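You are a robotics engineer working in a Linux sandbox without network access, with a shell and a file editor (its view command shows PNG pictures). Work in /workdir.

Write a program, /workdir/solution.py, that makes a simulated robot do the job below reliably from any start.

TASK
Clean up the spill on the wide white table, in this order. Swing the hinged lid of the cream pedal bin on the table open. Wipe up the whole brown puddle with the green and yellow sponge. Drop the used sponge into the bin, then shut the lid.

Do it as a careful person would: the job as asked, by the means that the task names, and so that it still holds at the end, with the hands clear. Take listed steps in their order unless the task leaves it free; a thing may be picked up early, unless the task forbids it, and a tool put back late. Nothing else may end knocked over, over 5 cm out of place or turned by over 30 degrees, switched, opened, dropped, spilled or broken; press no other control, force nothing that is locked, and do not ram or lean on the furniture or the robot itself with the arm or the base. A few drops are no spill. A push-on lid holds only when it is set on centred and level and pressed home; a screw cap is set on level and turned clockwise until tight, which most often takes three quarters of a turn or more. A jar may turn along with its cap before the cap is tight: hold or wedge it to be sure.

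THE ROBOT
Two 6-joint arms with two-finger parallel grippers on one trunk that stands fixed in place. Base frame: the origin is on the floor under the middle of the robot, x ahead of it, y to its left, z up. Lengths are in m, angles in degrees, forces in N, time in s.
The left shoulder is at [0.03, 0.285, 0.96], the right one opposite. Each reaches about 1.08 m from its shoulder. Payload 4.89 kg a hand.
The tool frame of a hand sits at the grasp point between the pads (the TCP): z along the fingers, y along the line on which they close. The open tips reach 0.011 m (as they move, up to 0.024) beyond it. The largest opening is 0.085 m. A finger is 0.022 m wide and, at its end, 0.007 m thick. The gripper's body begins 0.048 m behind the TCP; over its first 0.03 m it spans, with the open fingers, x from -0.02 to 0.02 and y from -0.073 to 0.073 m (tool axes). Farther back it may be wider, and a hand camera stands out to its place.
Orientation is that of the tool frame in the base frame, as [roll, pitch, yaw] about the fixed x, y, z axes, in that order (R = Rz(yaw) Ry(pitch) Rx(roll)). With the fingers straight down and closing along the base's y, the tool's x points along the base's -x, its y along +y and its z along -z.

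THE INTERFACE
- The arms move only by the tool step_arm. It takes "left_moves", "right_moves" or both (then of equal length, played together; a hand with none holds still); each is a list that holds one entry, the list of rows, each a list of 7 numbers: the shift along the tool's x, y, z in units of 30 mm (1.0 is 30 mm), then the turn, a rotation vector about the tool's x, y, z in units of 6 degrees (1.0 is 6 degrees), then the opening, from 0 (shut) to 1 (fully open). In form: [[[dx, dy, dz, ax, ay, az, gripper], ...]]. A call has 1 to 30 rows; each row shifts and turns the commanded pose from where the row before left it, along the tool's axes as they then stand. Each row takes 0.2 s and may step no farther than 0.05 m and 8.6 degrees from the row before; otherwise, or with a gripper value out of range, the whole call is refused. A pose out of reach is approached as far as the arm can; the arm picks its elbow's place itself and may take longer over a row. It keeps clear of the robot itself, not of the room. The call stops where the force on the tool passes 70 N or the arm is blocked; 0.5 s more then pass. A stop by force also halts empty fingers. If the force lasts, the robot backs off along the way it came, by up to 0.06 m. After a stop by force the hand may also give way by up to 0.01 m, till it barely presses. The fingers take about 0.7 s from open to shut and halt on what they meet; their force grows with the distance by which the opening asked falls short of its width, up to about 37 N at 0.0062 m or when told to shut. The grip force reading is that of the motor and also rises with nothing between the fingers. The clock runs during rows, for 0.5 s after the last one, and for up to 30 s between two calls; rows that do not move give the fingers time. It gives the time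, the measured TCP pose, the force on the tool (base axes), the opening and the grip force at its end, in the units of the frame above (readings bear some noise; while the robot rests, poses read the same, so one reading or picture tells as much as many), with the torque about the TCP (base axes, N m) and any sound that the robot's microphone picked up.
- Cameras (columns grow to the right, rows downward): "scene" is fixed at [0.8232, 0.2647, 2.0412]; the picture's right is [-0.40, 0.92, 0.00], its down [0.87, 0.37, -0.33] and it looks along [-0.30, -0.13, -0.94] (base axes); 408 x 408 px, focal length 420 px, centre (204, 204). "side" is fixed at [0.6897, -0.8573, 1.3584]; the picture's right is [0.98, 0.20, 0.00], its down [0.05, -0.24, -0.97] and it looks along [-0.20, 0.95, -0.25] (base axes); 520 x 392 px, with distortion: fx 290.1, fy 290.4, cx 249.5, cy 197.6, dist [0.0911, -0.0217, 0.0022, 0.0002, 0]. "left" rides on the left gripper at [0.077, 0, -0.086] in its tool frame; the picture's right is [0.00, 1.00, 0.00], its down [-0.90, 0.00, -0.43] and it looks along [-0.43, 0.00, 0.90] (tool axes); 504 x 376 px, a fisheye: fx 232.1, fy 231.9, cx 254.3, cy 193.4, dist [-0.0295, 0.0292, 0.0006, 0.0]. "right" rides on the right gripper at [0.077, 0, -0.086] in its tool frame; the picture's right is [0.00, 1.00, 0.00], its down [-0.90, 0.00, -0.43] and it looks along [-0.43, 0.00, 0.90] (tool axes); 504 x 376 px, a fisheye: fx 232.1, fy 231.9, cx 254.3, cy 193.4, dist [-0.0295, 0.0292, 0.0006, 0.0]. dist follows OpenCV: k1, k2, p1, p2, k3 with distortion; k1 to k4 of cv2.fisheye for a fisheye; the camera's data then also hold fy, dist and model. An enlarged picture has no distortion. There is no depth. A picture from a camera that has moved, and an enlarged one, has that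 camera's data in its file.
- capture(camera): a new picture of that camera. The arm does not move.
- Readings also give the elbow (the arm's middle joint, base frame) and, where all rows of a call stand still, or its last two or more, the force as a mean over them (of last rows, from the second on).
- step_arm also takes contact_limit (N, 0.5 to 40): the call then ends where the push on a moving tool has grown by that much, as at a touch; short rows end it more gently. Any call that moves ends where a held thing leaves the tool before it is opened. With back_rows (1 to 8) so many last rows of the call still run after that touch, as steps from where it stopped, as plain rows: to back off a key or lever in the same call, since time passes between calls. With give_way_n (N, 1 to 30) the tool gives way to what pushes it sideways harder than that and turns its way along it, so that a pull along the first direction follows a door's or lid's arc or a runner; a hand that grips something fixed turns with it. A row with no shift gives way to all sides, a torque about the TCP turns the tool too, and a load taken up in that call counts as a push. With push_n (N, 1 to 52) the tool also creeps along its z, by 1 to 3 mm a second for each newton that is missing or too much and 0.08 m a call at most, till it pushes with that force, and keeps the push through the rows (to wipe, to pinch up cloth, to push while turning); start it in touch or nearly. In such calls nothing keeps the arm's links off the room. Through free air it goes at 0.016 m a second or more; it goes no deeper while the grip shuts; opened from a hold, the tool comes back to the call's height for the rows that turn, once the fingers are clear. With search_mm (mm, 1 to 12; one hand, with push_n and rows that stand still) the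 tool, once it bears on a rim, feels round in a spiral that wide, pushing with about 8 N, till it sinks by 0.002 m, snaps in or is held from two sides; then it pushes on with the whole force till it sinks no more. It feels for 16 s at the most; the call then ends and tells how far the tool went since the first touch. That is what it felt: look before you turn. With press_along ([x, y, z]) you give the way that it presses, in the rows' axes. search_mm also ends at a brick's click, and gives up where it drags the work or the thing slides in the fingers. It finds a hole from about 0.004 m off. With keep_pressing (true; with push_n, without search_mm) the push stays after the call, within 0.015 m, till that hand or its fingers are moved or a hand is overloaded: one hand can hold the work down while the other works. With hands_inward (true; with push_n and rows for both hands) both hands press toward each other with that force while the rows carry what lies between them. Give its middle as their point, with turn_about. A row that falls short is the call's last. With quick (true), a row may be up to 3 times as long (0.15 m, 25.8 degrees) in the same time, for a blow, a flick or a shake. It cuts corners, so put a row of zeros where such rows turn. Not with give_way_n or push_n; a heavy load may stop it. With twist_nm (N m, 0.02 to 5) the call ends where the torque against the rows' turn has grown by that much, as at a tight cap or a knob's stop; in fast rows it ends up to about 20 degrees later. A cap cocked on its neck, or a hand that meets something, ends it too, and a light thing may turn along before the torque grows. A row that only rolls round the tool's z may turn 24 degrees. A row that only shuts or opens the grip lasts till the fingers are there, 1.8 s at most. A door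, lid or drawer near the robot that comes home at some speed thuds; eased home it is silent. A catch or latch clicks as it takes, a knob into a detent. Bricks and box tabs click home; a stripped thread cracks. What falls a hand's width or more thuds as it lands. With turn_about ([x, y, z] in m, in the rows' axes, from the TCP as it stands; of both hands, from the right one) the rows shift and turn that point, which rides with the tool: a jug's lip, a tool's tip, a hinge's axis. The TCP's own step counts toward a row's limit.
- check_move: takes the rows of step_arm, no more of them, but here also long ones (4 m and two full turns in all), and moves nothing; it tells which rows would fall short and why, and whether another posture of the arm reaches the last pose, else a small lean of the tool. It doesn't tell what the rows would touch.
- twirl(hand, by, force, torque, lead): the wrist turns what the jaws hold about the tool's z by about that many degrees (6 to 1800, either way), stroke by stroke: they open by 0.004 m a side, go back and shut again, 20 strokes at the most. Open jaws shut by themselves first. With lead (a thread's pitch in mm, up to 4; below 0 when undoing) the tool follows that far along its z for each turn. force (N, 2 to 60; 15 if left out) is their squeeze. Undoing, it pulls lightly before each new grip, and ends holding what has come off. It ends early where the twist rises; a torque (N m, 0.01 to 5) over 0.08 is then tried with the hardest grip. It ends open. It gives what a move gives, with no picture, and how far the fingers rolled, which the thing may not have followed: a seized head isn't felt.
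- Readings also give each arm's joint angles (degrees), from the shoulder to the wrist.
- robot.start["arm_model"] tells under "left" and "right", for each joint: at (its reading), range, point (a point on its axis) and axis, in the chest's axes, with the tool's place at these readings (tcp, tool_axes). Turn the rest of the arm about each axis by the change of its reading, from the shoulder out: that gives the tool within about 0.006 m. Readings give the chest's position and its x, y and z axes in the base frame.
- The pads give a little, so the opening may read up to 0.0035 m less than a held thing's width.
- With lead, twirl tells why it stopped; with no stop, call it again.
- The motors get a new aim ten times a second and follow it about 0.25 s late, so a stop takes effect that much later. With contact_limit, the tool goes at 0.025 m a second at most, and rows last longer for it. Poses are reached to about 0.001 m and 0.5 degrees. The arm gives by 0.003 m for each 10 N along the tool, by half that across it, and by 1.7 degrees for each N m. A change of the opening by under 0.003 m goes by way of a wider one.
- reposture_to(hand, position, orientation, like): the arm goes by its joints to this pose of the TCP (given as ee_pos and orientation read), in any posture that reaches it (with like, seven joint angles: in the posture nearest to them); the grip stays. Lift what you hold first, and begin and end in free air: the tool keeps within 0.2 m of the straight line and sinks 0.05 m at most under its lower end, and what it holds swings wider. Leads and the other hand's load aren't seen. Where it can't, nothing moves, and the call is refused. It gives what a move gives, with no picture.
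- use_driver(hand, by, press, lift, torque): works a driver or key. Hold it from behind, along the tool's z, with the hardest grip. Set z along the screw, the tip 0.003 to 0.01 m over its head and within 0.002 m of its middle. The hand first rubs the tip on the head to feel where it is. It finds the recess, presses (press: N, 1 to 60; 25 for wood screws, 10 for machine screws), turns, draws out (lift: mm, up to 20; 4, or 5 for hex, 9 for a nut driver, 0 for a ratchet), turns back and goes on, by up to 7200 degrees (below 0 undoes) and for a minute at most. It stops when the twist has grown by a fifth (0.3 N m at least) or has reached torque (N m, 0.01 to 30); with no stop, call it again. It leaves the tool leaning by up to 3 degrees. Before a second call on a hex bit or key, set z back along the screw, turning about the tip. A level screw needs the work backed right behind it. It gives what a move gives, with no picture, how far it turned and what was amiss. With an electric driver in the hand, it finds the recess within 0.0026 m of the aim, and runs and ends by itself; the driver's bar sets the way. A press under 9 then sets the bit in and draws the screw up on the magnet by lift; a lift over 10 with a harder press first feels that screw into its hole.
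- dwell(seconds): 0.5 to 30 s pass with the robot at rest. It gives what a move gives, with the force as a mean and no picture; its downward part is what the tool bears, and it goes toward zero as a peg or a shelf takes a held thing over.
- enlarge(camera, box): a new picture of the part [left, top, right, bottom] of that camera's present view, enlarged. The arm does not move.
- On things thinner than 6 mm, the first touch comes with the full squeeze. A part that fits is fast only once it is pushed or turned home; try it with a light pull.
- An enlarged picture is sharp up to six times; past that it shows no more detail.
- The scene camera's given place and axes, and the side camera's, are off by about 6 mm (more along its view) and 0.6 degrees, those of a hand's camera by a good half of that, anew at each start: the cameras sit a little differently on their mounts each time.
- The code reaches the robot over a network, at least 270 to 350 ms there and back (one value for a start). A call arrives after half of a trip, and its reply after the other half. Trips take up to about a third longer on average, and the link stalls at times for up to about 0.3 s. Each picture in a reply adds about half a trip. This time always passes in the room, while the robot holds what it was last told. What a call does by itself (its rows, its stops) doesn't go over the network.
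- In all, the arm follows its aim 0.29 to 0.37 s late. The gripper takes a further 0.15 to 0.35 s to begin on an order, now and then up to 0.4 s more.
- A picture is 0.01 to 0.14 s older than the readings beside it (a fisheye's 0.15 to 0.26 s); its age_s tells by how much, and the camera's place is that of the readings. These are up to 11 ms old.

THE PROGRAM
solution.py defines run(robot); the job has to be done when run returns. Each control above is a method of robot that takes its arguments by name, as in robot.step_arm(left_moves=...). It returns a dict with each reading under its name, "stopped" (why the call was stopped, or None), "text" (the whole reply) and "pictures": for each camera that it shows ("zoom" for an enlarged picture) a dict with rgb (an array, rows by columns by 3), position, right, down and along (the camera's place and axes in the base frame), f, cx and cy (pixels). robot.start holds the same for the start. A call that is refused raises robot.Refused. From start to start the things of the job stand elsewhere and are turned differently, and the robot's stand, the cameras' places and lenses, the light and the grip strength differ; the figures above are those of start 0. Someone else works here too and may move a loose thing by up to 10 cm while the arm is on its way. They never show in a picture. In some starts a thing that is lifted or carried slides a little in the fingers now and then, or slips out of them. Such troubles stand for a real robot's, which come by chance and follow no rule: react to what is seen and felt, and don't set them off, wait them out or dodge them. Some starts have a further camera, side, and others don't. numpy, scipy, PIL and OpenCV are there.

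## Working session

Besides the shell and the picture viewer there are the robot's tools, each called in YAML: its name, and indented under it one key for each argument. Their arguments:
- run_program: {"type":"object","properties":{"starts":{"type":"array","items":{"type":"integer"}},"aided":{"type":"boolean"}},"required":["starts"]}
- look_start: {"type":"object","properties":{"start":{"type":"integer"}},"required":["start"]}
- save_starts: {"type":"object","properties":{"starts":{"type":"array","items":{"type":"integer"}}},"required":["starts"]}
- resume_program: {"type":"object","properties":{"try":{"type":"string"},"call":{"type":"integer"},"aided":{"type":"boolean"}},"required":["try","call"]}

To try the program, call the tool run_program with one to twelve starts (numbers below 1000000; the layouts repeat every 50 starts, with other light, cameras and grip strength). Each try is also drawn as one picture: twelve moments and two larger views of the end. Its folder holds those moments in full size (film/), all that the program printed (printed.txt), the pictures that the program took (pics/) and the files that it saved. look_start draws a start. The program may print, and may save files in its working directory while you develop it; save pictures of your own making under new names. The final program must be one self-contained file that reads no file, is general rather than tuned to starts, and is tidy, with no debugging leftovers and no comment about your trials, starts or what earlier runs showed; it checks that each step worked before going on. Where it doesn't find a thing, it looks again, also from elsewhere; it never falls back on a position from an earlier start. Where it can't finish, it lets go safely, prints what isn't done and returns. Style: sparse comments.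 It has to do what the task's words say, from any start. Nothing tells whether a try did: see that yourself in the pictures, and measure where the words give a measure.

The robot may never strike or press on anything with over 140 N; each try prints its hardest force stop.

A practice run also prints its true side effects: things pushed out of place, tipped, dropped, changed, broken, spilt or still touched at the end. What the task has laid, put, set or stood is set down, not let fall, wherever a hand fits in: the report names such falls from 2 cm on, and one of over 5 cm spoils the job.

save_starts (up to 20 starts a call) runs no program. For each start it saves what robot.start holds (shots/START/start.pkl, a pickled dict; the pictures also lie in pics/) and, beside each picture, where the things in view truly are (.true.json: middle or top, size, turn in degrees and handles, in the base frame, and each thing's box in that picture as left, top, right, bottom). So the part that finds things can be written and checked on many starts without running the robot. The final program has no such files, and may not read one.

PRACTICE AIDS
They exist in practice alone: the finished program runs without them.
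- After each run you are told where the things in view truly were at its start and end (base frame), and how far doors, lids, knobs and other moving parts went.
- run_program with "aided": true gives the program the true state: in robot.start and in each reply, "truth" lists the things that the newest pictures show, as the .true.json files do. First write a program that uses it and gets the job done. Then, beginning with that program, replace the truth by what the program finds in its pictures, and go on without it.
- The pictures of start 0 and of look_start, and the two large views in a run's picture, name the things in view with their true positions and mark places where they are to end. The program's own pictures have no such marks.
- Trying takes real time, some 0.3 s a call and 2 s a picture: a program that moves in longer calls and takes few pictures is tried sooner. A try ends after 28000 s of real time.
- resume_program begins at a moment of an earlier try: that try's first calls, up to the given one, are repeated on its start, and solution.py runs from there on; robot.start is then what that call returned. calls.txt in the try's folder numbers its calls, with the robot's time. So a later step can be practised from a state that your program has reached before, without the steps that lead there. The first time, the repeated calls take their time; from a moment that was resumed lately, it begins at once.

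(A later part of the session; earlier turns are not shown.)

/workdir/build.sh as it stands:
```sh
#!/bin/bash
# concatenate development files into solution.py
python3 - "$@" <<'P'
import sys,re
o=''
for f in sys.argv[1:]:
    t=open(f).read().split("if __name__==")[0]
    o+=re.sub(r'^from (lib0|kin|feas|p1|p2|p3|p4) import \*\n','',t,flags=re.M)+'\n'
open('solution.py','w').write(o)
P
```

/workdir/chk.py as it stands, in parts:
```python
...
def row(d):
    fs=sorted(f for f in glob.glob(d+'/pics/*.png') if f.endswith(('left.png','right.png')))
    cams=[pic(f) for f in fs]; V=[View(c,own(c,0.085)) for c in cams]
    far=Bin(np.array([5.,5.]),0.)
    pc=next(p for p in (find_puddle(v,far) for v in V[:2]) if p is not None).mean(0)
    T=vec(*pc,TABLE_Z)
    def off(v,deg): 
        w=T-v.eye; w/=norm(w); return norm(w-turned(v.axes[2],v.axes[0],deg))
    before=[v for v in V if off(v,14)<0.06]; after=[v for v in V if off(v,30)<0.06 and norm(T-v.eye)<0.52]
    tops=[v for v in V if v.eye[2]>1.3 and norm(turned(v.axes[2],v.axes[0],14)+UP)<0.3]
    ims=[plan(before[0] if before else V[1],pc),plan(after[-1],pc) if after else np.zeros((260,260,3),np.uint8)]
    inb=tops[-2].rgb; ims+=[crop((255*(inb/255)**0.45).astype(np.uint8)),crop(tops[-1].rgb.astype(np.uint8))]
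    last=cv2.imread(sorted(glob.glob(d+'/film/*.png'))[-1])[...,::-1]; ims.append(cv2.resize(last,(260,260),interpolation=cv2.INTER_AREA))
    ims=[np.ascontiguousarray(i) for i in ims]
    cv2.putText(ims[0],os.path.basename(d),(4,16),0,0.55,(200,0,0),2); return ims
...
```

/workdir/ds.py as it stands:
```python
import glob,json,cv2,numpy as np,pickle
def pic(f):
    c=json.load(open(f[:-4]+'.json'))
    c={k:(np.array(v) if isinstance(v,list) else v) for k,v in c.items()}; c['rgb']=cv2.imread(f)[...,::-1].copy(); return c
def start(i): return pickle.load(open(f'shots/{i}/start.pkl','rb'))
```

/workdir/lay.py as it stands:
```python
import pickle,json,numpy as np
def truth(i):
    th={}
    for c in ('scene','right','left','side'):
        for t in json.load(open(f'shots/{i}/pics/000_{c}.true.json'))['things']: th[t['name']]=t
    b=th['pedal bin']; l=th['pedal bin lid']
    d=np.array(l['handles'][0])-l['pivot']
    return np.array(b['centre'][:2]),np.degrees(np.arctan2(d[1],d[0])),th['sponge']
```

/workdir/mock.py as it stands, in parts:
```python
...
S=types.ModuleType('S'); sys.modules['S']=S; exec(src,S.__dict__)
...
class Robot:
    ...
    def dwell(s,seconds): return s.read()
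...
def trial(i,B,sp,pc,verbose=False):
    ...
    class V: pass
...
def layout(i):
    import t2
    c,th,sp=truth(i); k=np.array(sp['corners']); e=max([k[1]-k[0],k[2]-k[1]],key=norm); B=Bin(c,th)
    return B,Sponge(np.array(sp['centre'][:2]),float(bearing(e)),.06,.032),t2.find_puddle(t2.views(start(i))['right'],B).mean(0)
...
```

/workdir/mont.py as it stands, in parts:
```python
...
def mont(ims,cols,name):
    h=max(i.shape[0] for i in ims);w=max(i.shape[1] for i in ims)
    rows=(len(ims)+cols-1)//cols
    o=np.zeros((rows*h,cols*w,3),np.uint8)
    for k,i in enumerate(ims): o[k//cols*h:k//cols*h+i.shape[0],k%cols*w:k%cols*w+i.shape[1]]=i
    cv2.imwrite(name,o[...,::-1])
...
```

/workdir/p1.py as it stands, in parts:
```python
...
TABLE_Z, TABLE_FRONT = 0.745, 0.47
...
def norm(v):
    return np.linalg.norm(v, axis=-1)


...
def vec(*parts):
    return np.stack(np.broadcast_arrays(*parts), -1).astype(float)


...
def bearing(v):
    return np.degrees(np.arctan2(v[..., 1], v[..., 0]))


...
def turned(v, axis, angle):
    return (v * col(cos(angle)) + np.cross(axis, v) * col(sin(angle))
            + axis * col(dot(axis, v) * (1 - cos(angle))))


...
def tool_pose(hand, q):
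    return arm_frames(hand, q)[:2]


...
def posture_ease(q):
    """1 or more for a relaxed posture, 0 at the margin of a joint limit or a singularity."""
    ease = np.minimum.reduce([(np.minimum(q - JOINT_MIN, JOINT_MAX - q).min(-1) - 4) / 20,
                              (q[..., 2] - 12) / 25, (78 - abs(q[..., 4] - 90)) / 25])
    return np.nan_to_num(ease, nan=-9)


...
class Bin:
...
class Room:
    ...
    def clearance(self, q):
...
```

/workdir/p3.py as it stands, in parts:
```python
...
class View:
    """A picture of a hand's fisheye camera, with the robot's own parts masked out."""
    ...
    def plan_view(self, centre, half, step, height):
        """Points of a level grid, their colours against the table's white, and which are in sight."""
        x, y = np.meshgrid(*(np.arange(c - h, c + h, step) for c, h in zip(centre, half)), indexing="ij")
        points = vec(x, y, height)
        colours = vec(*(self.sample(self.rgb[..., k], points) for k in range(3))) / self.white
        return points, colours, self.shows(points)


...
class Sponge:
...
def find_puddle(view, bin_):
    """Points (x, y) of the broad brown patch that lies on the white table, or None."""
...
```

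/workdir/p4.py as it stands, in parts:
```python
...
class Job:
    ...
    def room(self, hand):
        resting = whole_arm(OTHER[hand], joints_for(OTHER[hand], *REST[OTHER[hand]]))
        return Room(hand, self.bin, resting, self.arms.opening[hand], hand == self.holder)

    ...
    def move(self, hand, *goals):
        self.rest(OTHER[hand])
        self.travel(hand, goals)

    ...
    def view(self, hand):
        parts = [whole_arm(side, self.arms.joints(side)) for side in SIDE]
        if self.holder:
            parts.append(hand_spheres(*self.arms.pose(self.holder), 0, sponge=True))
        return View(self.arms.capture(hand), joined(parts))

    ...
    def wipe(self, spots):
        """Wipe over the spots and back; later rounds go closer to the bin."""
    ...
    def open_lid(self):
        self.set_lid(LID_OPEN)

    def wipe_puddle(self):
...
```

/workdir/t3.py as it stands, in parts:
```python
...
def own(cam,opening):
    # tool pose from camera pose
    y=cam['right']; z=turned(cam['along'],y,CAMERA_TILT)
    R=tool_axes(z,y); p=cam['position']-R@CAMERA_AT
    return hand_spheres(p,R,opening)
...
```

run_program:
  starts: [35,23,135,523,1003,1508,2010,2518,3027,3533]
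  aided: true

```text
start 35: the program ran to its end; ended at 265 s after 73 calls; force stops 0; side effects: none; picture: runs/021_start35/film.png
truly, at the start (base frame, m): pedal bin lid middle [0.597, 0.229, 1.108], turned to -0.0 degrees (shut 0.0, open 94.0); sponge middle [0.513, -0.465, 0.761]; pedal bin middle [0.597, 0.23, 0.917], turned -17.0 degrees
truly, at the end (base frame, m): pedal bin lid middle [0.597, 0.229, 1.108], turned to -0.0 degrees (shut 0.0, open 94.0); sponge middle [0.616, 0.248, 0.785]; pedal bin middle [0.597, 0.23, 0.917], turned -17.0 degrees
truly, parts that move: pedal bin lid turns from 0 (shut) to 94 (open) degrees: -0 at the start, -0 to 89.9 on the way, -0 at the end; ultraviolet torch button slides from 0 (shut) to 2 (open) mm: -0 at the start, -0 to -0 on the way, -0 at the end; pedal turns from 0 (shut) to 6 (open) degrees: -0 at the start, -0 to -0 on the way, -0 at the end; jet lighter trigger slides from 0 (shut) to 2 (open) mm: -0 at the start, -0 to -0 on the way, -0 at the end
42 rejected 0.08833053112030029 9.745657632528363
60 mean [0.3 2. ] -0.1 0.0 0.76
175 wet 0
186     #55 heard: thud
186     #55 TRUE sponge [0.594 0.233 1.087] [0.616 0.248 0.785]
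All done.

start 23: the program ran to its end; ended at 247 s after 70 calls; force stops 0; side effects: none; picture: runs/021_start23/film.png
truly, at the start (base frame, m): pedal bin lid middle [0.617, 0.4, 1.108], turned to -0.0 degrees (shut 0.0, open 94.0); sponge middle [0.547, -0.365, 0.761]; pedal bin middle [0.617, 0.401, 0.917], turned -15.0 degrees
truly, at the end (base frame, m): pedal bin lid middle [0.617, 0.4, 1.108], turned to -0.0 degrees (shut 0.0, open 94.0); sponge middle [0.625, 0.458, 0.785]; pedal bin middle [0.617, 0.401, 0.917], turned -15.0 degrees
truly, parts that move: pedal bin lid turns from 0 (shut) to 94 (open) degrees: -0 at the start, -0 to 89.8 on the way, -0 at the end; pedal turns from 0 (shut) to 6 (open) degrees: -0 at the start, -0 to -0 on the way, -0 at the end; jet lighter trigger slides from 0 (shut) to 2 (open) mm: -0 at the start, -0 to -0 on the way, -0 at the end; ultraviolet torch button slides from 0 (shut) to 2 (open) mm: -0 at the start, -0 to -0 on the way, -0 at the end
40 mean [-0.5  1.9] 0.6 0.0 0.85
155 wet 0
166     #51 heard: thud
166     #51 TRUE sponge [0.617 0.402 1.106] [0.625 0.458 0.785]
All done.

start 135: the program ran to its end; ended at 240 s after 68 calls; force stops 0; side effects: none; picture: runs/021_start135/film.png
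truly, at the start (base frame, m): pedal bin lid middle [0.597, 0.229, 1.108], turned to -0.0 degrees (shut 0.0, open 94.0); sponge middle [0.513, -0.465, 0.761]; pedal bin middle [0.597, 0.23, 0.917], turned -17.0 degrees
truly, at the end (base frame, m): pedal bin lid middle [0.597, 0.229, 1.108], turned to -0.0 degrees (shut 0.0, open 94.0); sponge middle [0.618, 0.269, 0.785]; pedal bin middle [0.597, 0.23, 0.917], turned -17.0 degrees
truly, parts that move: pedal bin lid turns from 0 (shut) to 94 (open) degrees: -0 at the start, -0 to 90 on the way, -0 at the end; pedal turns from 0 (shut) to 6 (open) degrees: -0 at the start, -0 to -0 on the way, -0 at the end; jet lighter trigger slides from 0 (shut) to 2 (open) mm: -0 at the start, -0 to -0 on the way, -0 at the end; ultraviolet torch button slides from 0 (shut) to 2 (open) mm: -0 at the start, -0 to -0 on the way, -0 at the end
40 mean [0.3 3. ] 0.2 0.0 0.84
150 wet 0
161     #50 heard: thud
161     #50 TRUE sponge [0.601 0.235 1.088] [0.618 0.269 0.785]
All done.

start 523: the program ran to its end; ended at 248 s after 70 calls; force stops 0; side effects: none; picture: runs/021_start523/film.png
truly, at the start (base frame, m): pedal bin lid middle [0.617, 0.4, 1.108], turned to -0.0 degrees (shut 0.0, open 94.0); sponge middle [0.547, -0.365, 0.761]; pedal bin middle [0.617, 0.401, 0.917], turned -15.0 degrees
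truly, at the end (base frame, m): pedal bin lid middle [0.617, 0.4, 1.108], turned to -0.0 degrees (shut 0.0, open 94.0); sponge middle [0.613, 0.438, 0.785]; pedal bin middle [0.617, 0.401, 0.917], turned -15.0 degrees
truly, parts that move: pedal bin lid turns from 0 (shut) to 94 (open) degrees: -0 at the start, -0 to 90 on the way, -0 at the end; pedal turns from 0 (shut) to 6 (open) degrees: -0 at the start, -0 to -0 on the way, -0 at the end; jet lighter trigger slides from 0 (shut) to 2 (open) mm: -0 at the start, -0 to -0 on the way, -0 at the end; ultraviolet torch button slides from 0 (shut) to 2 (open) mm: -0 at the start, -0 to -0 on the way, -0 at the end
40 mean [0.5 1.5] -0.3 0.0 0.8
156 wet 0
167     #51 heard: thud
167     #51 TRUE sponge [0.618 0.402 1.103] [0.613 0.438 0.785]
All done.

start 1003: the program ran to its end; ended at 272 s after 74 calls; force stops 0; side effects: none; picture: runs/021_start1003/film.png
truly, at the start (base frame, m): pedal bin lid middle [0.657, 0.205, 1.108], turned to -0.0 degrees (shut 0.0, open 94.0); sponge middle [0.551, -0.443, 0.761]; pedal bin middle [0.657, 0.206, 0.917], turned 11.0 degrees
truly, at the end (base frame, m): pedal bin lid middle [0.657, 0.205, 1.108], turned to -0.0 degrees (shut 0.0, open 94.0); sponge middle [0.665, 0.249, 0.785]; pedal bin middle [0.657, 0.206, 0.917], turned 10.0 degrees
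truly, parts that move: pedal bin lid turns from 0 (shut) to 94 (open) degrees: -0 at the start, -0 to 90.1 on the way, -0 at the end; pedal turns from 0 (shut) to 6 (open) degrees: -0 at the start, -0 to -0 on the way, -0 at the end; jet lighter trigger slides from 0 (shut) to 2 (open) mm: -0 at the start, -0 to -0 on the way, -0 at the end; ultraviolet torch button slides from 0 (shut) to 2 (open) mm: -0 at the start, -0 to -0 on the way, -0 at the end
39 mean [1.1 2.4] -1.4 0.0 0.83
137     #41 SLID [-0.004  0.     0.017] [-0.004 -0.     0.023]
178 wet 0
192     #55 heard: thud
192     #55 TRUE sponge [0.659 0.21  1.09 ] [0.665 0.249 0.785]
All done.

start 1508: the program ran to its end; ended at 241 s after 69 calls; force stops 0; side effects: none; picture: runs/021_start1508/film.png
truly, at the start (base frame, m): pedal bin lid middle [0.61, 0.419, 1.108], turned to -0.0 degrees (shut 0.0, open 94.0); sponge middle [0.712, -0.608, 0.761]; pedal bin middle [0.61, 0.42, 0.917], turned 2.0 degrees
truly, at the end (base frame, m): pedal bin lid middle [0.61, 0.419, 1.108], turned to -0.0 degrees (shut 0.0, open 94.0); sponge middle [0.608, 0.477, 0.785]; pedal bin middle [0.61, 0.42, 0.917], turned 2.0 degrees
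truly, parts that move: pedal bin lid turns from 0 (shut) to 94 (open) degrees: -0 at the start, -0 to 90.2 on the way, -0 at the end; pedal turns from 0 (shut) to 6 (open) degrees: -0 at the start, -0 to -0 on the way, -0 at the end; jet lighter trigger slides from 0 (shut) to 2 (open) mm: -0 at the start, -0 to -0 on the way, -0 at the end; ultraviolet torch button slides from 0 (shut) to 2 (open) mm: -0 at the start, -0 to -0 on the way, -0 at the end
38 mean [0.8 3.1] -0.2 0.0 0.79
150 wet 0
161     #50 heard: thud
161     #50 TRUE sponge [0.609 0.424 1.115] [0.608 0.477 0.785]
All done.

start 2010: the program ran to its end; ended at 270 s after 74 calls; force stops 0; side effects: none; picture: runs/021_start2010/film.png
truly, at the start (base frame, m): pedal bin lid middle [0.644, 0.163, 1.108], turned to -0.0 degrees (shut 0.0, open 94.0); sponge middle [0.595, -0.413, 0.761]; pedal bin middle [0.645, 0.162, 0.917], turned -122.0 degrees
truly, at the end (base frame, m): pedal bin lid middle [0.644, 0.163, 1.108], turned to -0.0 degrees (shut 0.0, open 94.0); sponge middle [0.647, 0.177, 0.785]; pedal bin middle [0.645, 0.162, 0.917], turned -122.0 degrees
truly, parts that move: pedal bin lid turns from 0 (shut) to 94 (open) degrees: -0 at the start, -0 to 90.1 on the way, -0 at the end; pedal turns from 0 (shut) to 6 (open) degrees: -0 at the start, -0 to -0 on the way, -0 at the end; jet lighter trigger slides from 0 (shut) to 2 (open) mm: -0 at the start, -0 to -0 on the way, -0 at the end; ultraviolet torch button slides from 0 (shut) to 2 (open) mm: -0 at the start, -0 to -0 on the way, -0 at the end
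40 mean [ 2.1 -3. ] -1.1 0.0 0.72
135     #40 SLID [-0.001  0.     0.016] [-0.001 -0.     0.022]
175 wet 0
187     #54 heard: thud
187     #54 TRUE sponge [0.649 0.159 1.088] [0.647 0.177 0.785]
All done.

start 2518: the program ran to its end; ended at 251 s after 70 calls; force stops 0; side effects: none; picture: runs/021_start2518/film.png
truly, at the start (base frame, m): pedal bin lid middle [0.621, 0.355, 1.108], turned to -0.0 degrees (shut 0.0, open 94.0); sponge middle [0.819, -0.141, 0.761]; pedal bin middle [0.621, 0.356, 0.917], turned 1.0 degrees
truly, at the end (base frame, m): pedal bin lid middle [0.621, 0.355, 1.108], turned to -0.0 degrees (shut 0.0, open 94.0); sponge middle [0.622, 0.406, 0.785]; pedal bin middle [0.621, 0.356, 0.917], turned 1.0 degrees
truly, parts that move: pedal bin lid turns from 0 (shut) to 94 (open) degrees: -0 at the start, -0 to 90.2 on the way, -0 at the end; pedal turns from 0 (shut) to 6 (open) degrees: -0 at the start, -0 to -0 on the way, -0 at the end; jet lighter trigger slides from 0 (shut) to 2 (open) mm: -0 at the start, -0 to -0 on the way, -0 at the end; ultraviolet torch button slides from 0 (shut) to 2 (open) mm: -0 at the start, -0 to -0 on the way, -0 at the end
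38 mean [-0.4  3.2] 0.6 0.0 0.86
152 wet 0
168     #51 heard: thud
168     #51 TRUE sponge [0.622 0.359 1.092] [0.622 0.406 0.785]
All done.

start 3027: the program ran to its end; ended at 226 s after 69 calls; force stops 0; side effects: none; picture: runs/021_start3027/film.png
truly, at the start (base frame, m): pedal bin lid middle [0.63, 0.105, 1.108], turned to -0.0 degrees (shut 0.0, open 94.0); sponge middle [0.785, -0.297, 0.761]; pedal bin middle [0.63, 0.106, 0.917], turned 6.0 degrees
truly, at the end (base frame, m): pedal bin lid middle [0.63, 0.105, 1.108], turned to -0.0 degrees (shut 0.0, open 94.0); sponge middle [0.613, 0.099, 0.785]; pedal bin middle [0.63, 0.106, 0.917], turned 6.0 degrees
truly, parts that move: pedal bin lid turns from 0 (shut) to 94 (open) degrees: -0 at the start, -0 to 90.1 on the way, -0 at the end; pedal turns from 0 (shut) to 6 (open) degrees: -0 at the start, -0 to -0 on the way, -0 at the end; jet lighter trigger slides from 0 (shut) to 2 (open) mm: -0 at the start, -0 to -0 on the way, -0 at the end
38 mean [1.4 2.7] -0.5 0.0 0.81
152 wet 0
162     #53 heard: thud
162     #53 TRUE sponge [0.634 0.11  1.089] [0.613 0.099 0.785]
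All done.

start 3533: the program ran to its end; ended at 270 s after 83 calls; force stops 0; side effects: none; picture: runs/021_start3533/film.png
truly, at the start (base frame, m): pedal bin lid middle [0.608, 0.25, 1.108], turned to -0.0 degrees (shut 0.0, open 94.0); sponge middle [0.633, -0.358, 0.761]; pedal bin middle [0.607, 0.249, 0.917], turned 149.0 degrees
truly, at the end (base frame, m): pedal bin lid middle [0.608, 0.25, 1.108], turned to -0.0 degrees (shut 0.0, open 94.0); sponge middle [0.597, 0.282, 0.785]; pedal bin middle [0.607, 0.249, 0.917], turned 149.0 degrees
truly, parts that move: pedal bin lid turns from 0 (shut) to 94 (open) degrees: -0 at the start, -0 to 89.9 on the way, -0 at the end; pedal turns from 0 (shut) to 6 (open) degrees: -0 at the start, -0 to -0 on the way, -0 at the end; ultraviolet torch button slides from 0 (shut) to 2 (open) mm: -0 at the start, -0 to -0 on the way, -0 at the end; jet lighter trigger slides from 0 (shut) to 2 (open) mm: -0 at the start, -0 to -0 on the way, -0 at the end
39 mean [-0.2 -2.3] 0.6 0.0 0.7
146 wet 0
216     #68 heard: thud
216     #68 TRUE sponge [0.607 0.242 1.089] [0.597 0.282 0.785]
All done.
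```

```bash
cd /workdir && cat > t24.py <<'E'
from mock import *
import pickle
L=[layout(i) for i in range(40)]
pickle.dump([(b.centre,b.heading,s.centre,s.heading,p) for b,s,p in L],open('v/lay.pkl','wb'))
A=np.array([[*b.centre,*s.centre,*p,norm(p-b.centre),norm(s.centre-p),norm(s.centre-b.centre),bearing(p-b.centre),(bearing(p-b.centre)-b.heading+180)%360-180] for b,s,p in L])
print('bx by sx sy px py d(p,b) d(s,p) d(s,b) bear rel'); print(A.min(0)); print(np.median(A,0)); print(A.max(0)); print(np.sort(A[:,6])); print(np.sort(A[:,-1]).round())
E
python3 t24.py; cat t17.py; python3 chk.py runs/021_start{35,1003,2010,3533,2518}
```

```text
bx by sx sy px py d(p,b) d(s,p) d(s,b) bear rel
[   0.59     0.106    0.5     -0.608    0.655   -0.135    0.233    0.139    0.361 -104.777 -175.529]
[  0.625   0.267   0.734  -0.299   0.664  -0.076   0.353   0.283   0.607 -84.146  -0.314]
[  0.779   0.484   0.902  -0.128   0.675  -0.021   0.555   0.48    1.033 -76.241 177.18 ]
[0.233 0.237 0.239 0.241 0.249 0.253 0.254 0.262 0.266 0.277 0.289 0.31  0.311 0.315 0.323 0.328 0.33  0.339 0.344 0.349 0.358 0.358 0.372 0.38  0.38  0.381 0.386 0.397 0.406 0.41  0.411 0.42  0.426
 0.435 0.447 0.452 0.454 0.514 0.525 0.555]
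[-176. -175. -171. -166. -144. -139. -125. -121. -116.  -93.  -89.  -52.  -32.  -16.  -16.  -11.  -10.   -9.   -2.   -2.    1.    2.    4.    5.    5.   10.   21.   27.   28.   38.   48.   71.   83.
   89.  110.  125.  159.  160.  172.  177.]
from p4 import *
from lay import truth
import sys,time
def room(hand,B):
    return Room(hand,B,whole_arm(OTHER[hand], joints_for(OTHER[hand], *REST[OTHER[hand]])))
for s in eval(sys.argv[1]):
    c,th,_=truth(s); B=Bin(c,th,90.); print('layout',s,c,round(th))
    for r in (0.18,0.21,0.24,0.28):
        row=[]
        for a in (-130,-110,-90,-70,-50,-30,0):
            p=c+r*level(a)[:2]; o=''
            for h in (0,45,90,135):
                sp=Sponge(p,a+h,.06,.032)
                ok=[bool(grasp_choices(room(k,B),sp)) for k in SIDE]
                o+='.RLB'[2*ok[0]+ok[1]]
            row.append(o)
        print(r,*row,flush=True)
```

View /workdir/v/m.png

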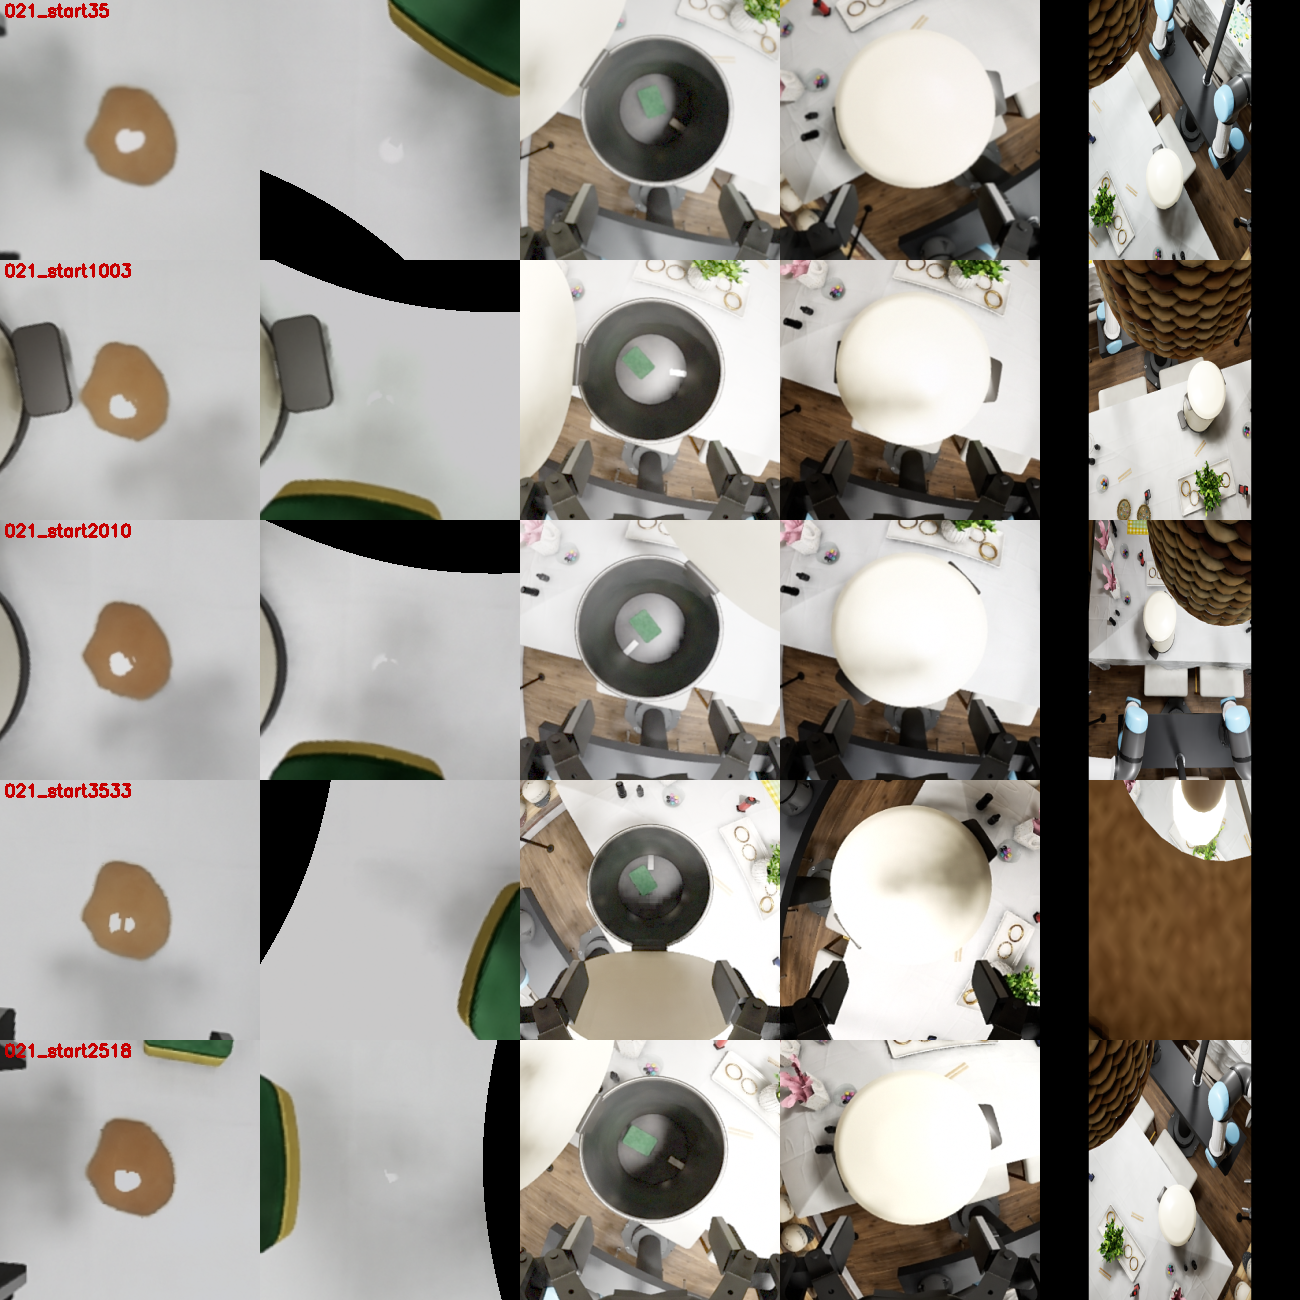

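```bash
cd /workdir && cat > t25.py <<'E'
from chk import *
ims=[]
for d in sys.argv[1:]:
    fs=sorted(f for f in glob.glob(d+'/pics/*.png') if f.endswith(('left.png','right.png')))
    cams=[pic(f) for f in fs]; V=[View(c,own(c,0.085)) for c in cams]
    far=Bin(np.array([5.,5.]),0.)
    pud=next(p for p in (find_puddle(v,far) for v in V[:2]) if p is not None); pc=pud.mean(0); T=vec(*pc,TABLE_Z)
    def off(v,deg):
        w=T-v.eye; w/=norm(w); return norm(w-turned(v.axes[2],v.axes[0],deg))
    after=[v for v in V if off(v,30)<0.06 and norm(T-v.eye)<0.52][-1]
    P,C,seen=after.plan_view(pc,(.1,.1),.2/300,TABLE_Z); C=cv2.GaussianBlur(C[:300,:300].astype(np.float32),(0,0),2)
    g=C.mean(2); tint=(C[...,0]-C[...,2])/g; r=norm(P[:300,:300,:2]-pc)
    print(d,'tint inside %.3f max %.3f ring %.3f'%(tint[r<.045].mean(),tint[r<.06].max(),np.median(tint[(r>.07)&(r<.09)])))
    ims.append((np.repeat(np.clip(128+(g-cv2.GaussianBlur(g,(0,0),25))*1500,0,255)[...,None],3,2).astype(np.uint8),np.repeat(np.clip(128+tint*1500,0,255)[...,None],3,2).astype(np.uint8)))
mont([i[0] for i in ims]+[i[1] for i in ims],len(ims),'v/m.png')
E
python3 t25.py runs/021_start{35,1003,2010,2518}
cat > t26.py <<'E'
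from mock import *
import traceback
seed=int(sys.argv[1])
for k in range(seed,seed+int(sys.argv[2])):
    rng=np.random.default_rng(k)
    while True:
        c=np.array([0.585+0.21*rng.uniform()**2.2,rng.uniform(0.08,0.52)]); th=rng.uniform(-180,180); pc=np.array([rng.uniform(.64,.69),rng.uniform(-.15,0)])
        s=np.array([rng.uniform(.5,.92),rng.uniform(-.63,-.1)])
        if norm(pc-c)>0.228 and norm(s-pc)>0.13 and norm(s-c)>0.33: break
    print('seed',k,'pud',pc,'sp',s,end=' ')
    try: trial(k%40,Bin(c,th),Sponge(s,rng.uniform(-90,90),.06,.032),pc)
    except Exception: traceback.print_exc(limit=-2,file=sys.stdout)
E
(OMP_NUM_THREADS=1 python3 t26.py 1000 60 > v/rnd_a.txt 2>&1 &) ; (OMP_NUM_THREADS=1 python3 t26.py 2000 60 > v/rnd_b.txt 2>&1 &)
```

```text
runs/021_start35 tint inside -0.000 max 0.008 ring -0.001
runs/021_start1003 tint inside 0.005 max 0.022 ring -0.002
runs/021_start2010 tint inside 0.004 max 0.014 ring 0.002
runs/021_start2518 tint inside 0.005 max 0.017 ring 0.004/workdir/t25.py:12: RuntimeWarning: invalid value encountered in divide
  g=C.mean(2); tint=(C[...,0]-C[...,2])/g; r=norm(P[:300,:300,:2]-pc)
/workdir/t25.py:14: RuntimeWarning: invalid value encountered in cast
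  ims.append((np.repeat(np.clip(128+(g-cv2.GaussianBlur(g,(0,0),25))*1500,0,255)[...,None],3,2).astype(np.uint8),np.repeat(np.clip(128+tint*1500,0,255)[...,None],3,2).astype(np.uint8)))
```

View /workdir/v/m.png

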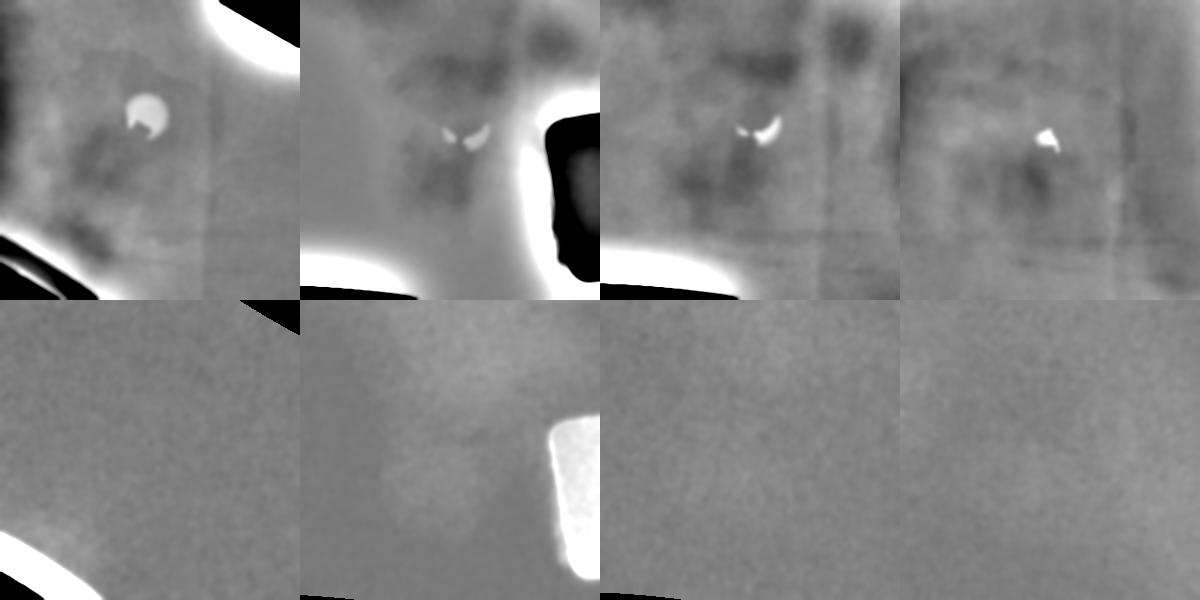

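```bash
cd /workdir && cat > e9.py <<'E'
from p4 import *
def run(robot):
    global WIPE_FORCE
    job = Job(robot)
    job.open_lid()
    job.wipe_puddle()
    pose = job.arms.aim[job.holder]
    for force in (2.5, 2.5, 6):
        WIPE_FORCE = force
        job.wiping_rounds = 0
        job.wipe(job.puddle)
        job.move(job.holder, pose)
        job.view(job.holder)
    for _ in range(2):
        robot.dwell(seconds=30); robot.dwell(seconds=30)
        job.view(job.holder)
E
./build.sh p1.py p2.py p3.py dbg.py p4.py e9.py
```

```text
(no output)
```

run_program:
  starts: [35]
  aided: true

```text
start 35: the program ran to its end; ended at 373 s after 88 calls; force stops 0; side effects: sponge is still touched; picture: runs/022_start35/film.png
truly, at the start (base frame, m): pedal bin lid middle [0.597, 0.229, 1.108], turned to -0.0 degrees (shut 0.0, open 94.0); sponge middle [0.513, -0.465, 0.761]; pedal bin middle [0.597, 0.23, 0.917], turned -17.0 degrees
truly, at the end (base frame, m): pedal bin lid middle [0.637, 0.362, 1.22], turned to 89.6 degrees (shut 0.0, open 94.0); sponge middle [0.726, -0.173, 0.969]; pedal bin middle [0.597, 0.23, 0.917], turned -17.0 degrees; jet lighter trigger middle [0.963, -0.387, 0.856], slid to -0.0 (shut 0.0, open 0.002); stirring stick middle [0.847, 0.063, 0.746], turned 25.0 degrees; stirring stick middle [0.862, 0.07, 0.746], turned 25.0 degrees; bangle middle [1.011, -0.099, 0.762], turned 37.0 degrees; pedal middle [0.554, 0.086, 0.784], turned to -0.0 degrees (shut 0.0, open 6.0); jet lighter middle [0.978, -0.386, 0.799], turned 93.0 degrees; boxwood posy middle [1.034, 0.054, 0.88], turned 0.0 degrees; bangle middle [1.011, -0.099, 0.754], turned 56.0 degrees; ribbed vase middle [1.039, 0.039, 0.807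], turned 0.0 degrees; bead bracelet middle [1.069, -0.046, 0.754], turned 30.0 degrees
truly, parts that move: pedal bin lid turns from 0 (shut) to 94 (open) degrees: -0 at the start, -0 to 89.6 on the way, 89.6 at the end; ultraviolet torch button slides from 0 (shut) to 2 (open) mm: -0 at the start, -0 to -0 on the way, -0 at the end; pedal turns from 0 (shut) to 6 (open) degrees: -0 at the start, -0 to -0 on the way, -0 at the end; jet lighter trigger slides from 0 (shut) to 2 (open) mm: -0 at the start, -0 to -0 on the way, -0 at the end
36 rejected 0.08878304163614908 3.9607156338890235
52 mean [0.7 2. ] -0.1 0.0 0.78
163 wet 0
235     #77 SLID [0.001 0.    0.022] [ 0.001 -0.004  0.015]
242     #78 SLID [ 0.001 -0.004  0.015] [0.003 0.003 0.016]
246     #80 SLID [0.002 0.004 0.015] [ 0.001 -0.     0.022]
```

```bash
cd /workdir && cat > t27.py <<'E'
from chk import *
d=sys.argv[1]
fs=sorted(f for f in glob.glob(d+'/pics/*right.png'))
cams=[pic(f) for f in fs]; V=[View(c,own(c,0.085)) for c in cams]
far=Bin(np.array([5.,5.]),0.); pc=find_puddle(V[0],far).mean(0); ims=[]
for f,v in zip(fs,V):
    if norm(v.eye-V[-1].eye)<0.004:
        P,C,seen=v.plan_view(pc,(.1,.1),.2/300,TABLE_Z); g=cv2.GaussianBlur(C[:300,:300].astype(np.float32),(0,0),2).mean(2); print(f)
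        ims.append(np.repeat(np.clip(128+(g-cv2.GaussianBlur(g,(0,0),25))*1500,0,255)[...,None],3,2).astype(np.uint8))
mont(ims,3,'v/m.png')
E
python3 t27.py runs/022_start35
```

```text
runs/022_start35/pics/072_right.png
runs/022_start35/pics/085_right.png
runs/022_start35/pics/097_right.png
runs/022_start35/pics/109_right.png
runs/022_start35/pics/114_right.png
runs/022_start35/pics/119_right.png
```

View /workdir/v/m.png

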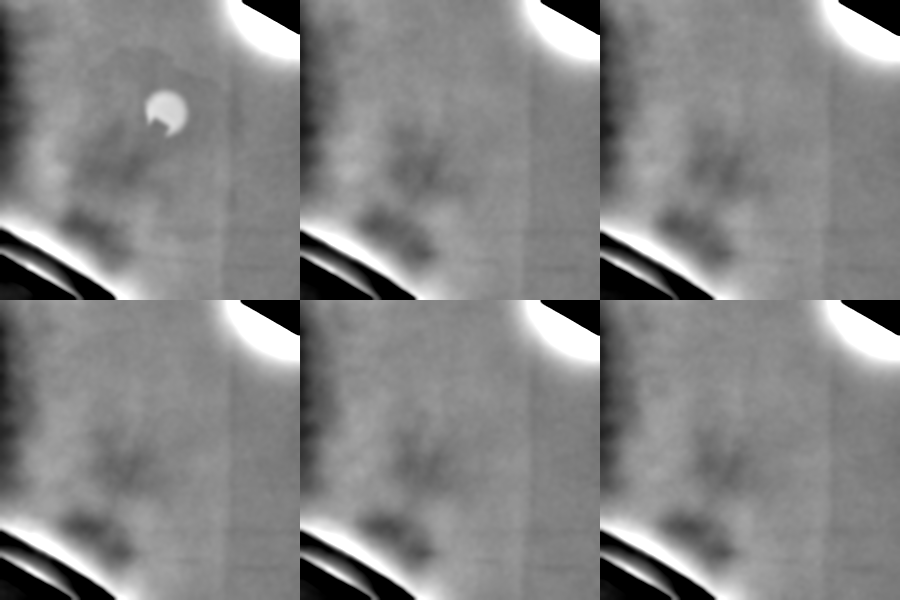

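```bash
cd /workdir && cat > e9.py <<'E'
from p4 import *
def run(robot):
    job = Job(robot)
    job.open_lid()
    job.wipe_puddle()
    for s in (5, 10, 15, 30, 30):
        robot.dwell(seconds=s)
        job.view(job.holder)
E
./build.sh p1.py p2.py p3.py dbg.py p4.py e9.py
```

```text
(no output)
```

run_program:
  starts: [35]

```text
start 35: the program ran to its end; ended at 252 s after 57 calls; force stops 0; side effects: sponge is still touched; picture: runs/023_start35/film.png
truly, at the start (base frame, m): pedal bin lid middle [0.597, 0.229, 1.108], turned to -0.0 degrees (shut 0.0, open 94.0); sponge middle [0.513, -0.465, 0.761]; pedal bin middle [0.597, 0.23, 0.917], turned -17.0 degrees
truly, at the end (base frame, m): pedal bin lid middle [0.637, 0.363, 1.22], turned to 90.1 degrees (shut 0.0, open 94.0); sponge middle [0.726, -0.171, 0.966]; pedal bin middle [0.597, 0.23, 0.917], turned -17.0 degrees; jet lighter trigger middle [0.963, -0.387, 0.856], slid to -0.0 (shut 0.0, open 0.002); stirring stick middle [0.847, 0.063, 0.746], turned 25.0 degrees; stirring stick middle [0.862, 0.07, 0.746], turned 25.0 degrees; pedal middle [0.554, 0.086, 0.784], turned to -0.0 degrees (shut 0.0, open 6.0); bangle middle [1.011, -0.099, 0.762], turned 37.0 degrees; boxwood posy middle [1.034, 0.054, 0.88], turned 0.0 degrees; bangle middle [1.011, -0.099, 0.754], turned 56.0 degrees; jet lighter middle [0.978, -0.386, 0.799], turned 93.0 degrees; ribbed vase middle [1.039, 0.039, 0.807], turned 0.0 degrees; bead bracelet middle [1.069, -0.046, 0.754], turned 30.0 degrees
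truly, parts that move: pedal bin lid turns from 0 (shut) to 94 (open) degrees: -0 at the start, -0 to 90.1 on the way, 90.1 at the end; pedal turns from 0 (shut) to 6 (open) degrees: -0 at the start, -0 to -0 on the way, -0 at the end; ultraviolet torch button slides from 0 (shut) to 2 (open) mm: -0 at the start, -0 to -0 on the way, -0 at the end; jet lighter trigger slides from 0 (shut) to 2 (open) mm: -0 at the start, -0 to -0 on the way, -0 at the end
42 mean [0.598 0.232] -106.8 0.0 0.81
154 wet 0
```

```bash
cd /workdir && python3 t27.py runs/023_start35
```

```text
runs/023_start35/pics/064_right.png
runs/023_start35/pics/067_right.png
runs/023_start35/pics/070_right.png
runs/023_start35/pics/073_right.png
runs/023_start35/pics/076_right.png
runs/023_start35/pics/079_right.png
```

View /workdir/v/m.png

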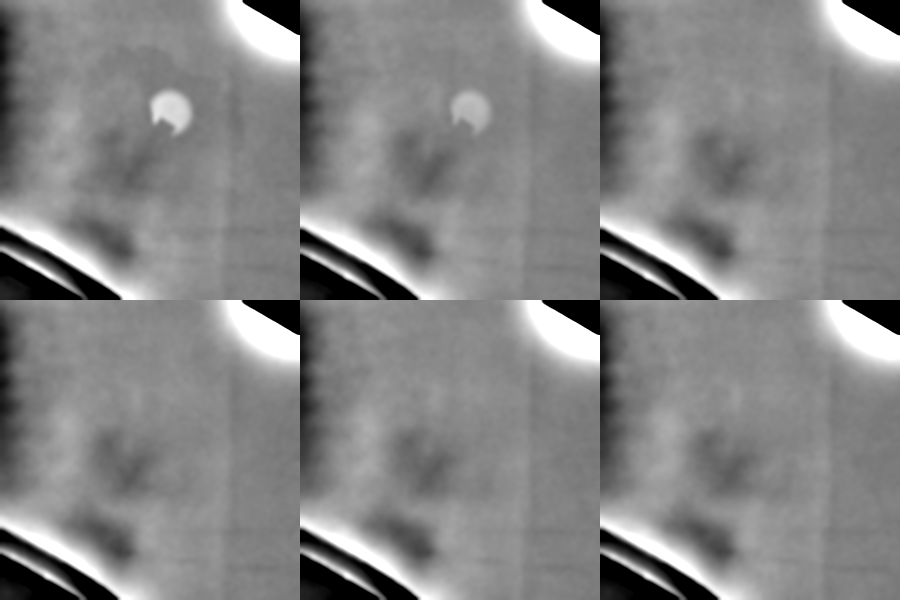

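```bash
cd /workdir && sleep 500; cat v/rnd_a.txt v/rnd_b.txt | wc -l; cat v/rnd_a.txt v/rnd_b.txt | grep -v "\['All done.'\]" | cut -c1-420
```

```text
75
seed 2018 pud [ 0.66 -0.11] sp [ 0.86 -0.23] 18 [0.77 0.43] -43 lrrlll [-0.17, 0.69] sim 181 cpu 82 slow 6.6 nopath 6 gap (0.026, 28) (0.29, 179, 'l', (17, 58, 19, 57, 153, -157)) minx 0.61 ['While shutting the lid: the left arm has no free way.', 'While clearing the hands: the left arm has no free way.', 'While clearing the hands: the left arm has no free way.', 'While clearing the hands: the left arm has no free wa
seed 2036 pud [ 0.65 -0.08] sp [ 0.86 -0.55] 36 [0.78 0.26] 3  [] sim 28 cpu 32 slow 0.0 nopath 0 gap (0.052, 19) (1.0, 15, 'l', (6, 25, 43, 78, 96, -151)) minx 9.00 ['While opening the lid: the place is out of reach.', 'While opening the lid: the place is out of reach.', 'While opening the lid: the place is out of reach.', 'While opening the lid: the place is out of reach.', 'While opening the lid: the place is out 
```

```bash
cd /workdir && sleep 560; cat v/rnd_a.txt v/rnd_b.txt | wc -l
```

```text
113
```

```bash
cd /workdir && sleep 240; cat v/rnd_a.txt v/rnd_b.txt | wc -l; cat v/rnd_a.txt v/rnd_b.txt | grep -v "\['All done.'\]" | cut -c1-300; echo; grep -h "All done" v/rnd_?.txt | grep -v "nopath 0" | cut -c1-220; echo; grep -ho "gap ([-0-9.]*" v/rnd_?.txt | sort -t'(' -k2 -g | head -5; grep -ho "minx [-0-9.]*" v/rnd_?.txt | sort | head -5
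```

```text
120
seed 2018 pud [ 0.66 -0.11] sp [ 0.86 -0.23] 18 [0.77 0.43] -43 lrrlll [-0.17, 0.69] sim 181 cpu 82 slow 6.6 nopath 6 gap (0.026, 28) (0.29, 179, 'l', (17, 58, 19, 57, 153, -157)) minx 0.61 ['While shutting the lid: the left arm has no free way.', 'While clearing the hands: the left arm has no free 
seed 2036 pud [ 0.65 -0.08] sp [ 0.86 -0.55] 36 [0.78 0.26] 3  [] sim 28 cpu 32 slow 0.0 nopath 0 gap (0.052, 19) (1.0, 15, 'l', (6, 25, 43, 78, 96, -151)) minx 9.00 ['While opening the lid: the place is out of reach.', 'While opening the lid: the place is out of reach.', 'While opening the lid: the

seed 2033 pud [ 0.67 -0.01] sp [ 0.53 -0.12] 33 [0.59 0.38] 48 lrrlll [0.22, 0.95] sim 191 cpu 46 slow 6.4 nopath 1 gap (0.03, 27) (0.17, 1, 'r', (27, 18, 16, 34, 89, 24)) minx 0.53 ['All done.']

gap (0.025
gap (0.026
gap (0.026
gap (0.027
gap (0.027
minx 0.50
minx 0.51
minx 0.51
minx 0.51
minx 0.52
```

```bash
cd /workdir && cat > t28.py <<'E'
from mock import *
k=int(sys.argv[1]); rng=np.random.default_rng(k)
while True:
    c=np.array([0.585+0.21*rng.uniform()**2.2,rng.uniform(0.08,0.52)]); th=rng.uniform(-180,180); pc=np.array([rng.uniform(.64,.69),rng.uniform(-.15,0)])
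    s=np.array([rng.uniform(.5,.92),rng.uniform(-.63,-.1)])
    if norm(pc-c)>0.228 and norm(s-pc)>0.13 and norm(s-c)>0.33: break
f0=S.find_path; n=[0]
def fp(room,a,b):
    r=f0(room,a,b)
    if r is None and n[0]<2: n[0]+=1; print('NOPATH',room.hand,room.bin,a.round(),b.round(),room.clearance(np.array([a,b])),posture_ease(np.array([a,b])),tool_pose(room.hand,a)[0],tool_pose(room.hand,b)[0])
    return r
S.find_path=fp
trial(k%40,Bin(c,th),Sponge(s,rng.uniform(-90,90),.06,.032),pc,verbose=True)
E
python3 t28.py 2018 | cut -c1-330
```

```text
NOPATH left Bin(centre=array([0.77, 0.43]), heading=np.float64(-43.245364528051965), angle=0.0, doubt=0.0) [  17.   58.   19.   57.  153. -157.] [  -4.   28.   37.   71.  100. -121.] [0.01 0.07] [0.29 1.  ] [0.85 0.26 1.13] [0.75 0.38 1.27]
NOPATH left Bin(centre=array([0.77, 0.43]), heading=np.float64(-43.245364528051965), angle=0.0, doubt=0.0) [  17.   58.   19.   57.  153. -157.] [  -5.   28.   38.   72.  100. -122.] [0.01 0.07] [0.29 1.04] [0.85 0.26 1.13] [0.75 0.38 1.27]
18 [0.77 0.43] -43 lrrlll [-0.17, 0.69] sim 181 cpu 78 slow 5.8 nopath 6 gap (0.026, 28) (0.29, 179, 'l', (17, 58, 19, 57, 153, -157)) minx 0.61 ['While shutting the lid: the left arm has no free way.', 'While clearing the hands: the left arm has no free way.', 'While clearing the hands: the left arm has no free way.', 'While cl
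    darkness 0.0 14
    lid left [85.   74.29 32.35 10.92 29.99 -1.  ] 21
    swung 0 37
    darkness 1.0 46
    puddle [ 0.66 -0.11] 565 [ 0.66 -0.11] 565 50
    grasp right [-247.    0.  -53.] [ 0.86 -0.23] -67 0.06 50
    seen (array([ 0.86, -0.23]), -67, 0.06) 67
    seen (array([ 0.86, -0.23]), -67, 0.06) 69
    held 6 0.041999999999999996 77
    touch True [ 0.66 -0.16  0.78] 84
    wiped True 61 [ 0.66 -0.16  0.78] 6 98
    wet 0 101
    drop right [   0.04  230.35    0.03 -125.31   64.85   51.21] -0.16512888227234923 101
    touch True [0.61 0.02 0.78] 109
    grasp left [60.    0.   32.13] [0.61 0.02] 60 0.06 112
    seen (array([0.61, 0.02]), 60, 0.06) 127
    seen (array([0.61, 0.02]), 60, 0.06) 130
    held 6 0.041999999999999996 138
    drop left [  0.    71.07   0.1  258.84   0.46  38.29] 0.6876544524757966 138
    darkness 1.0 149
    lid left [53.97 41.08 24.74  1.7   2.57 -0.65] 149
    swung 0 176
```

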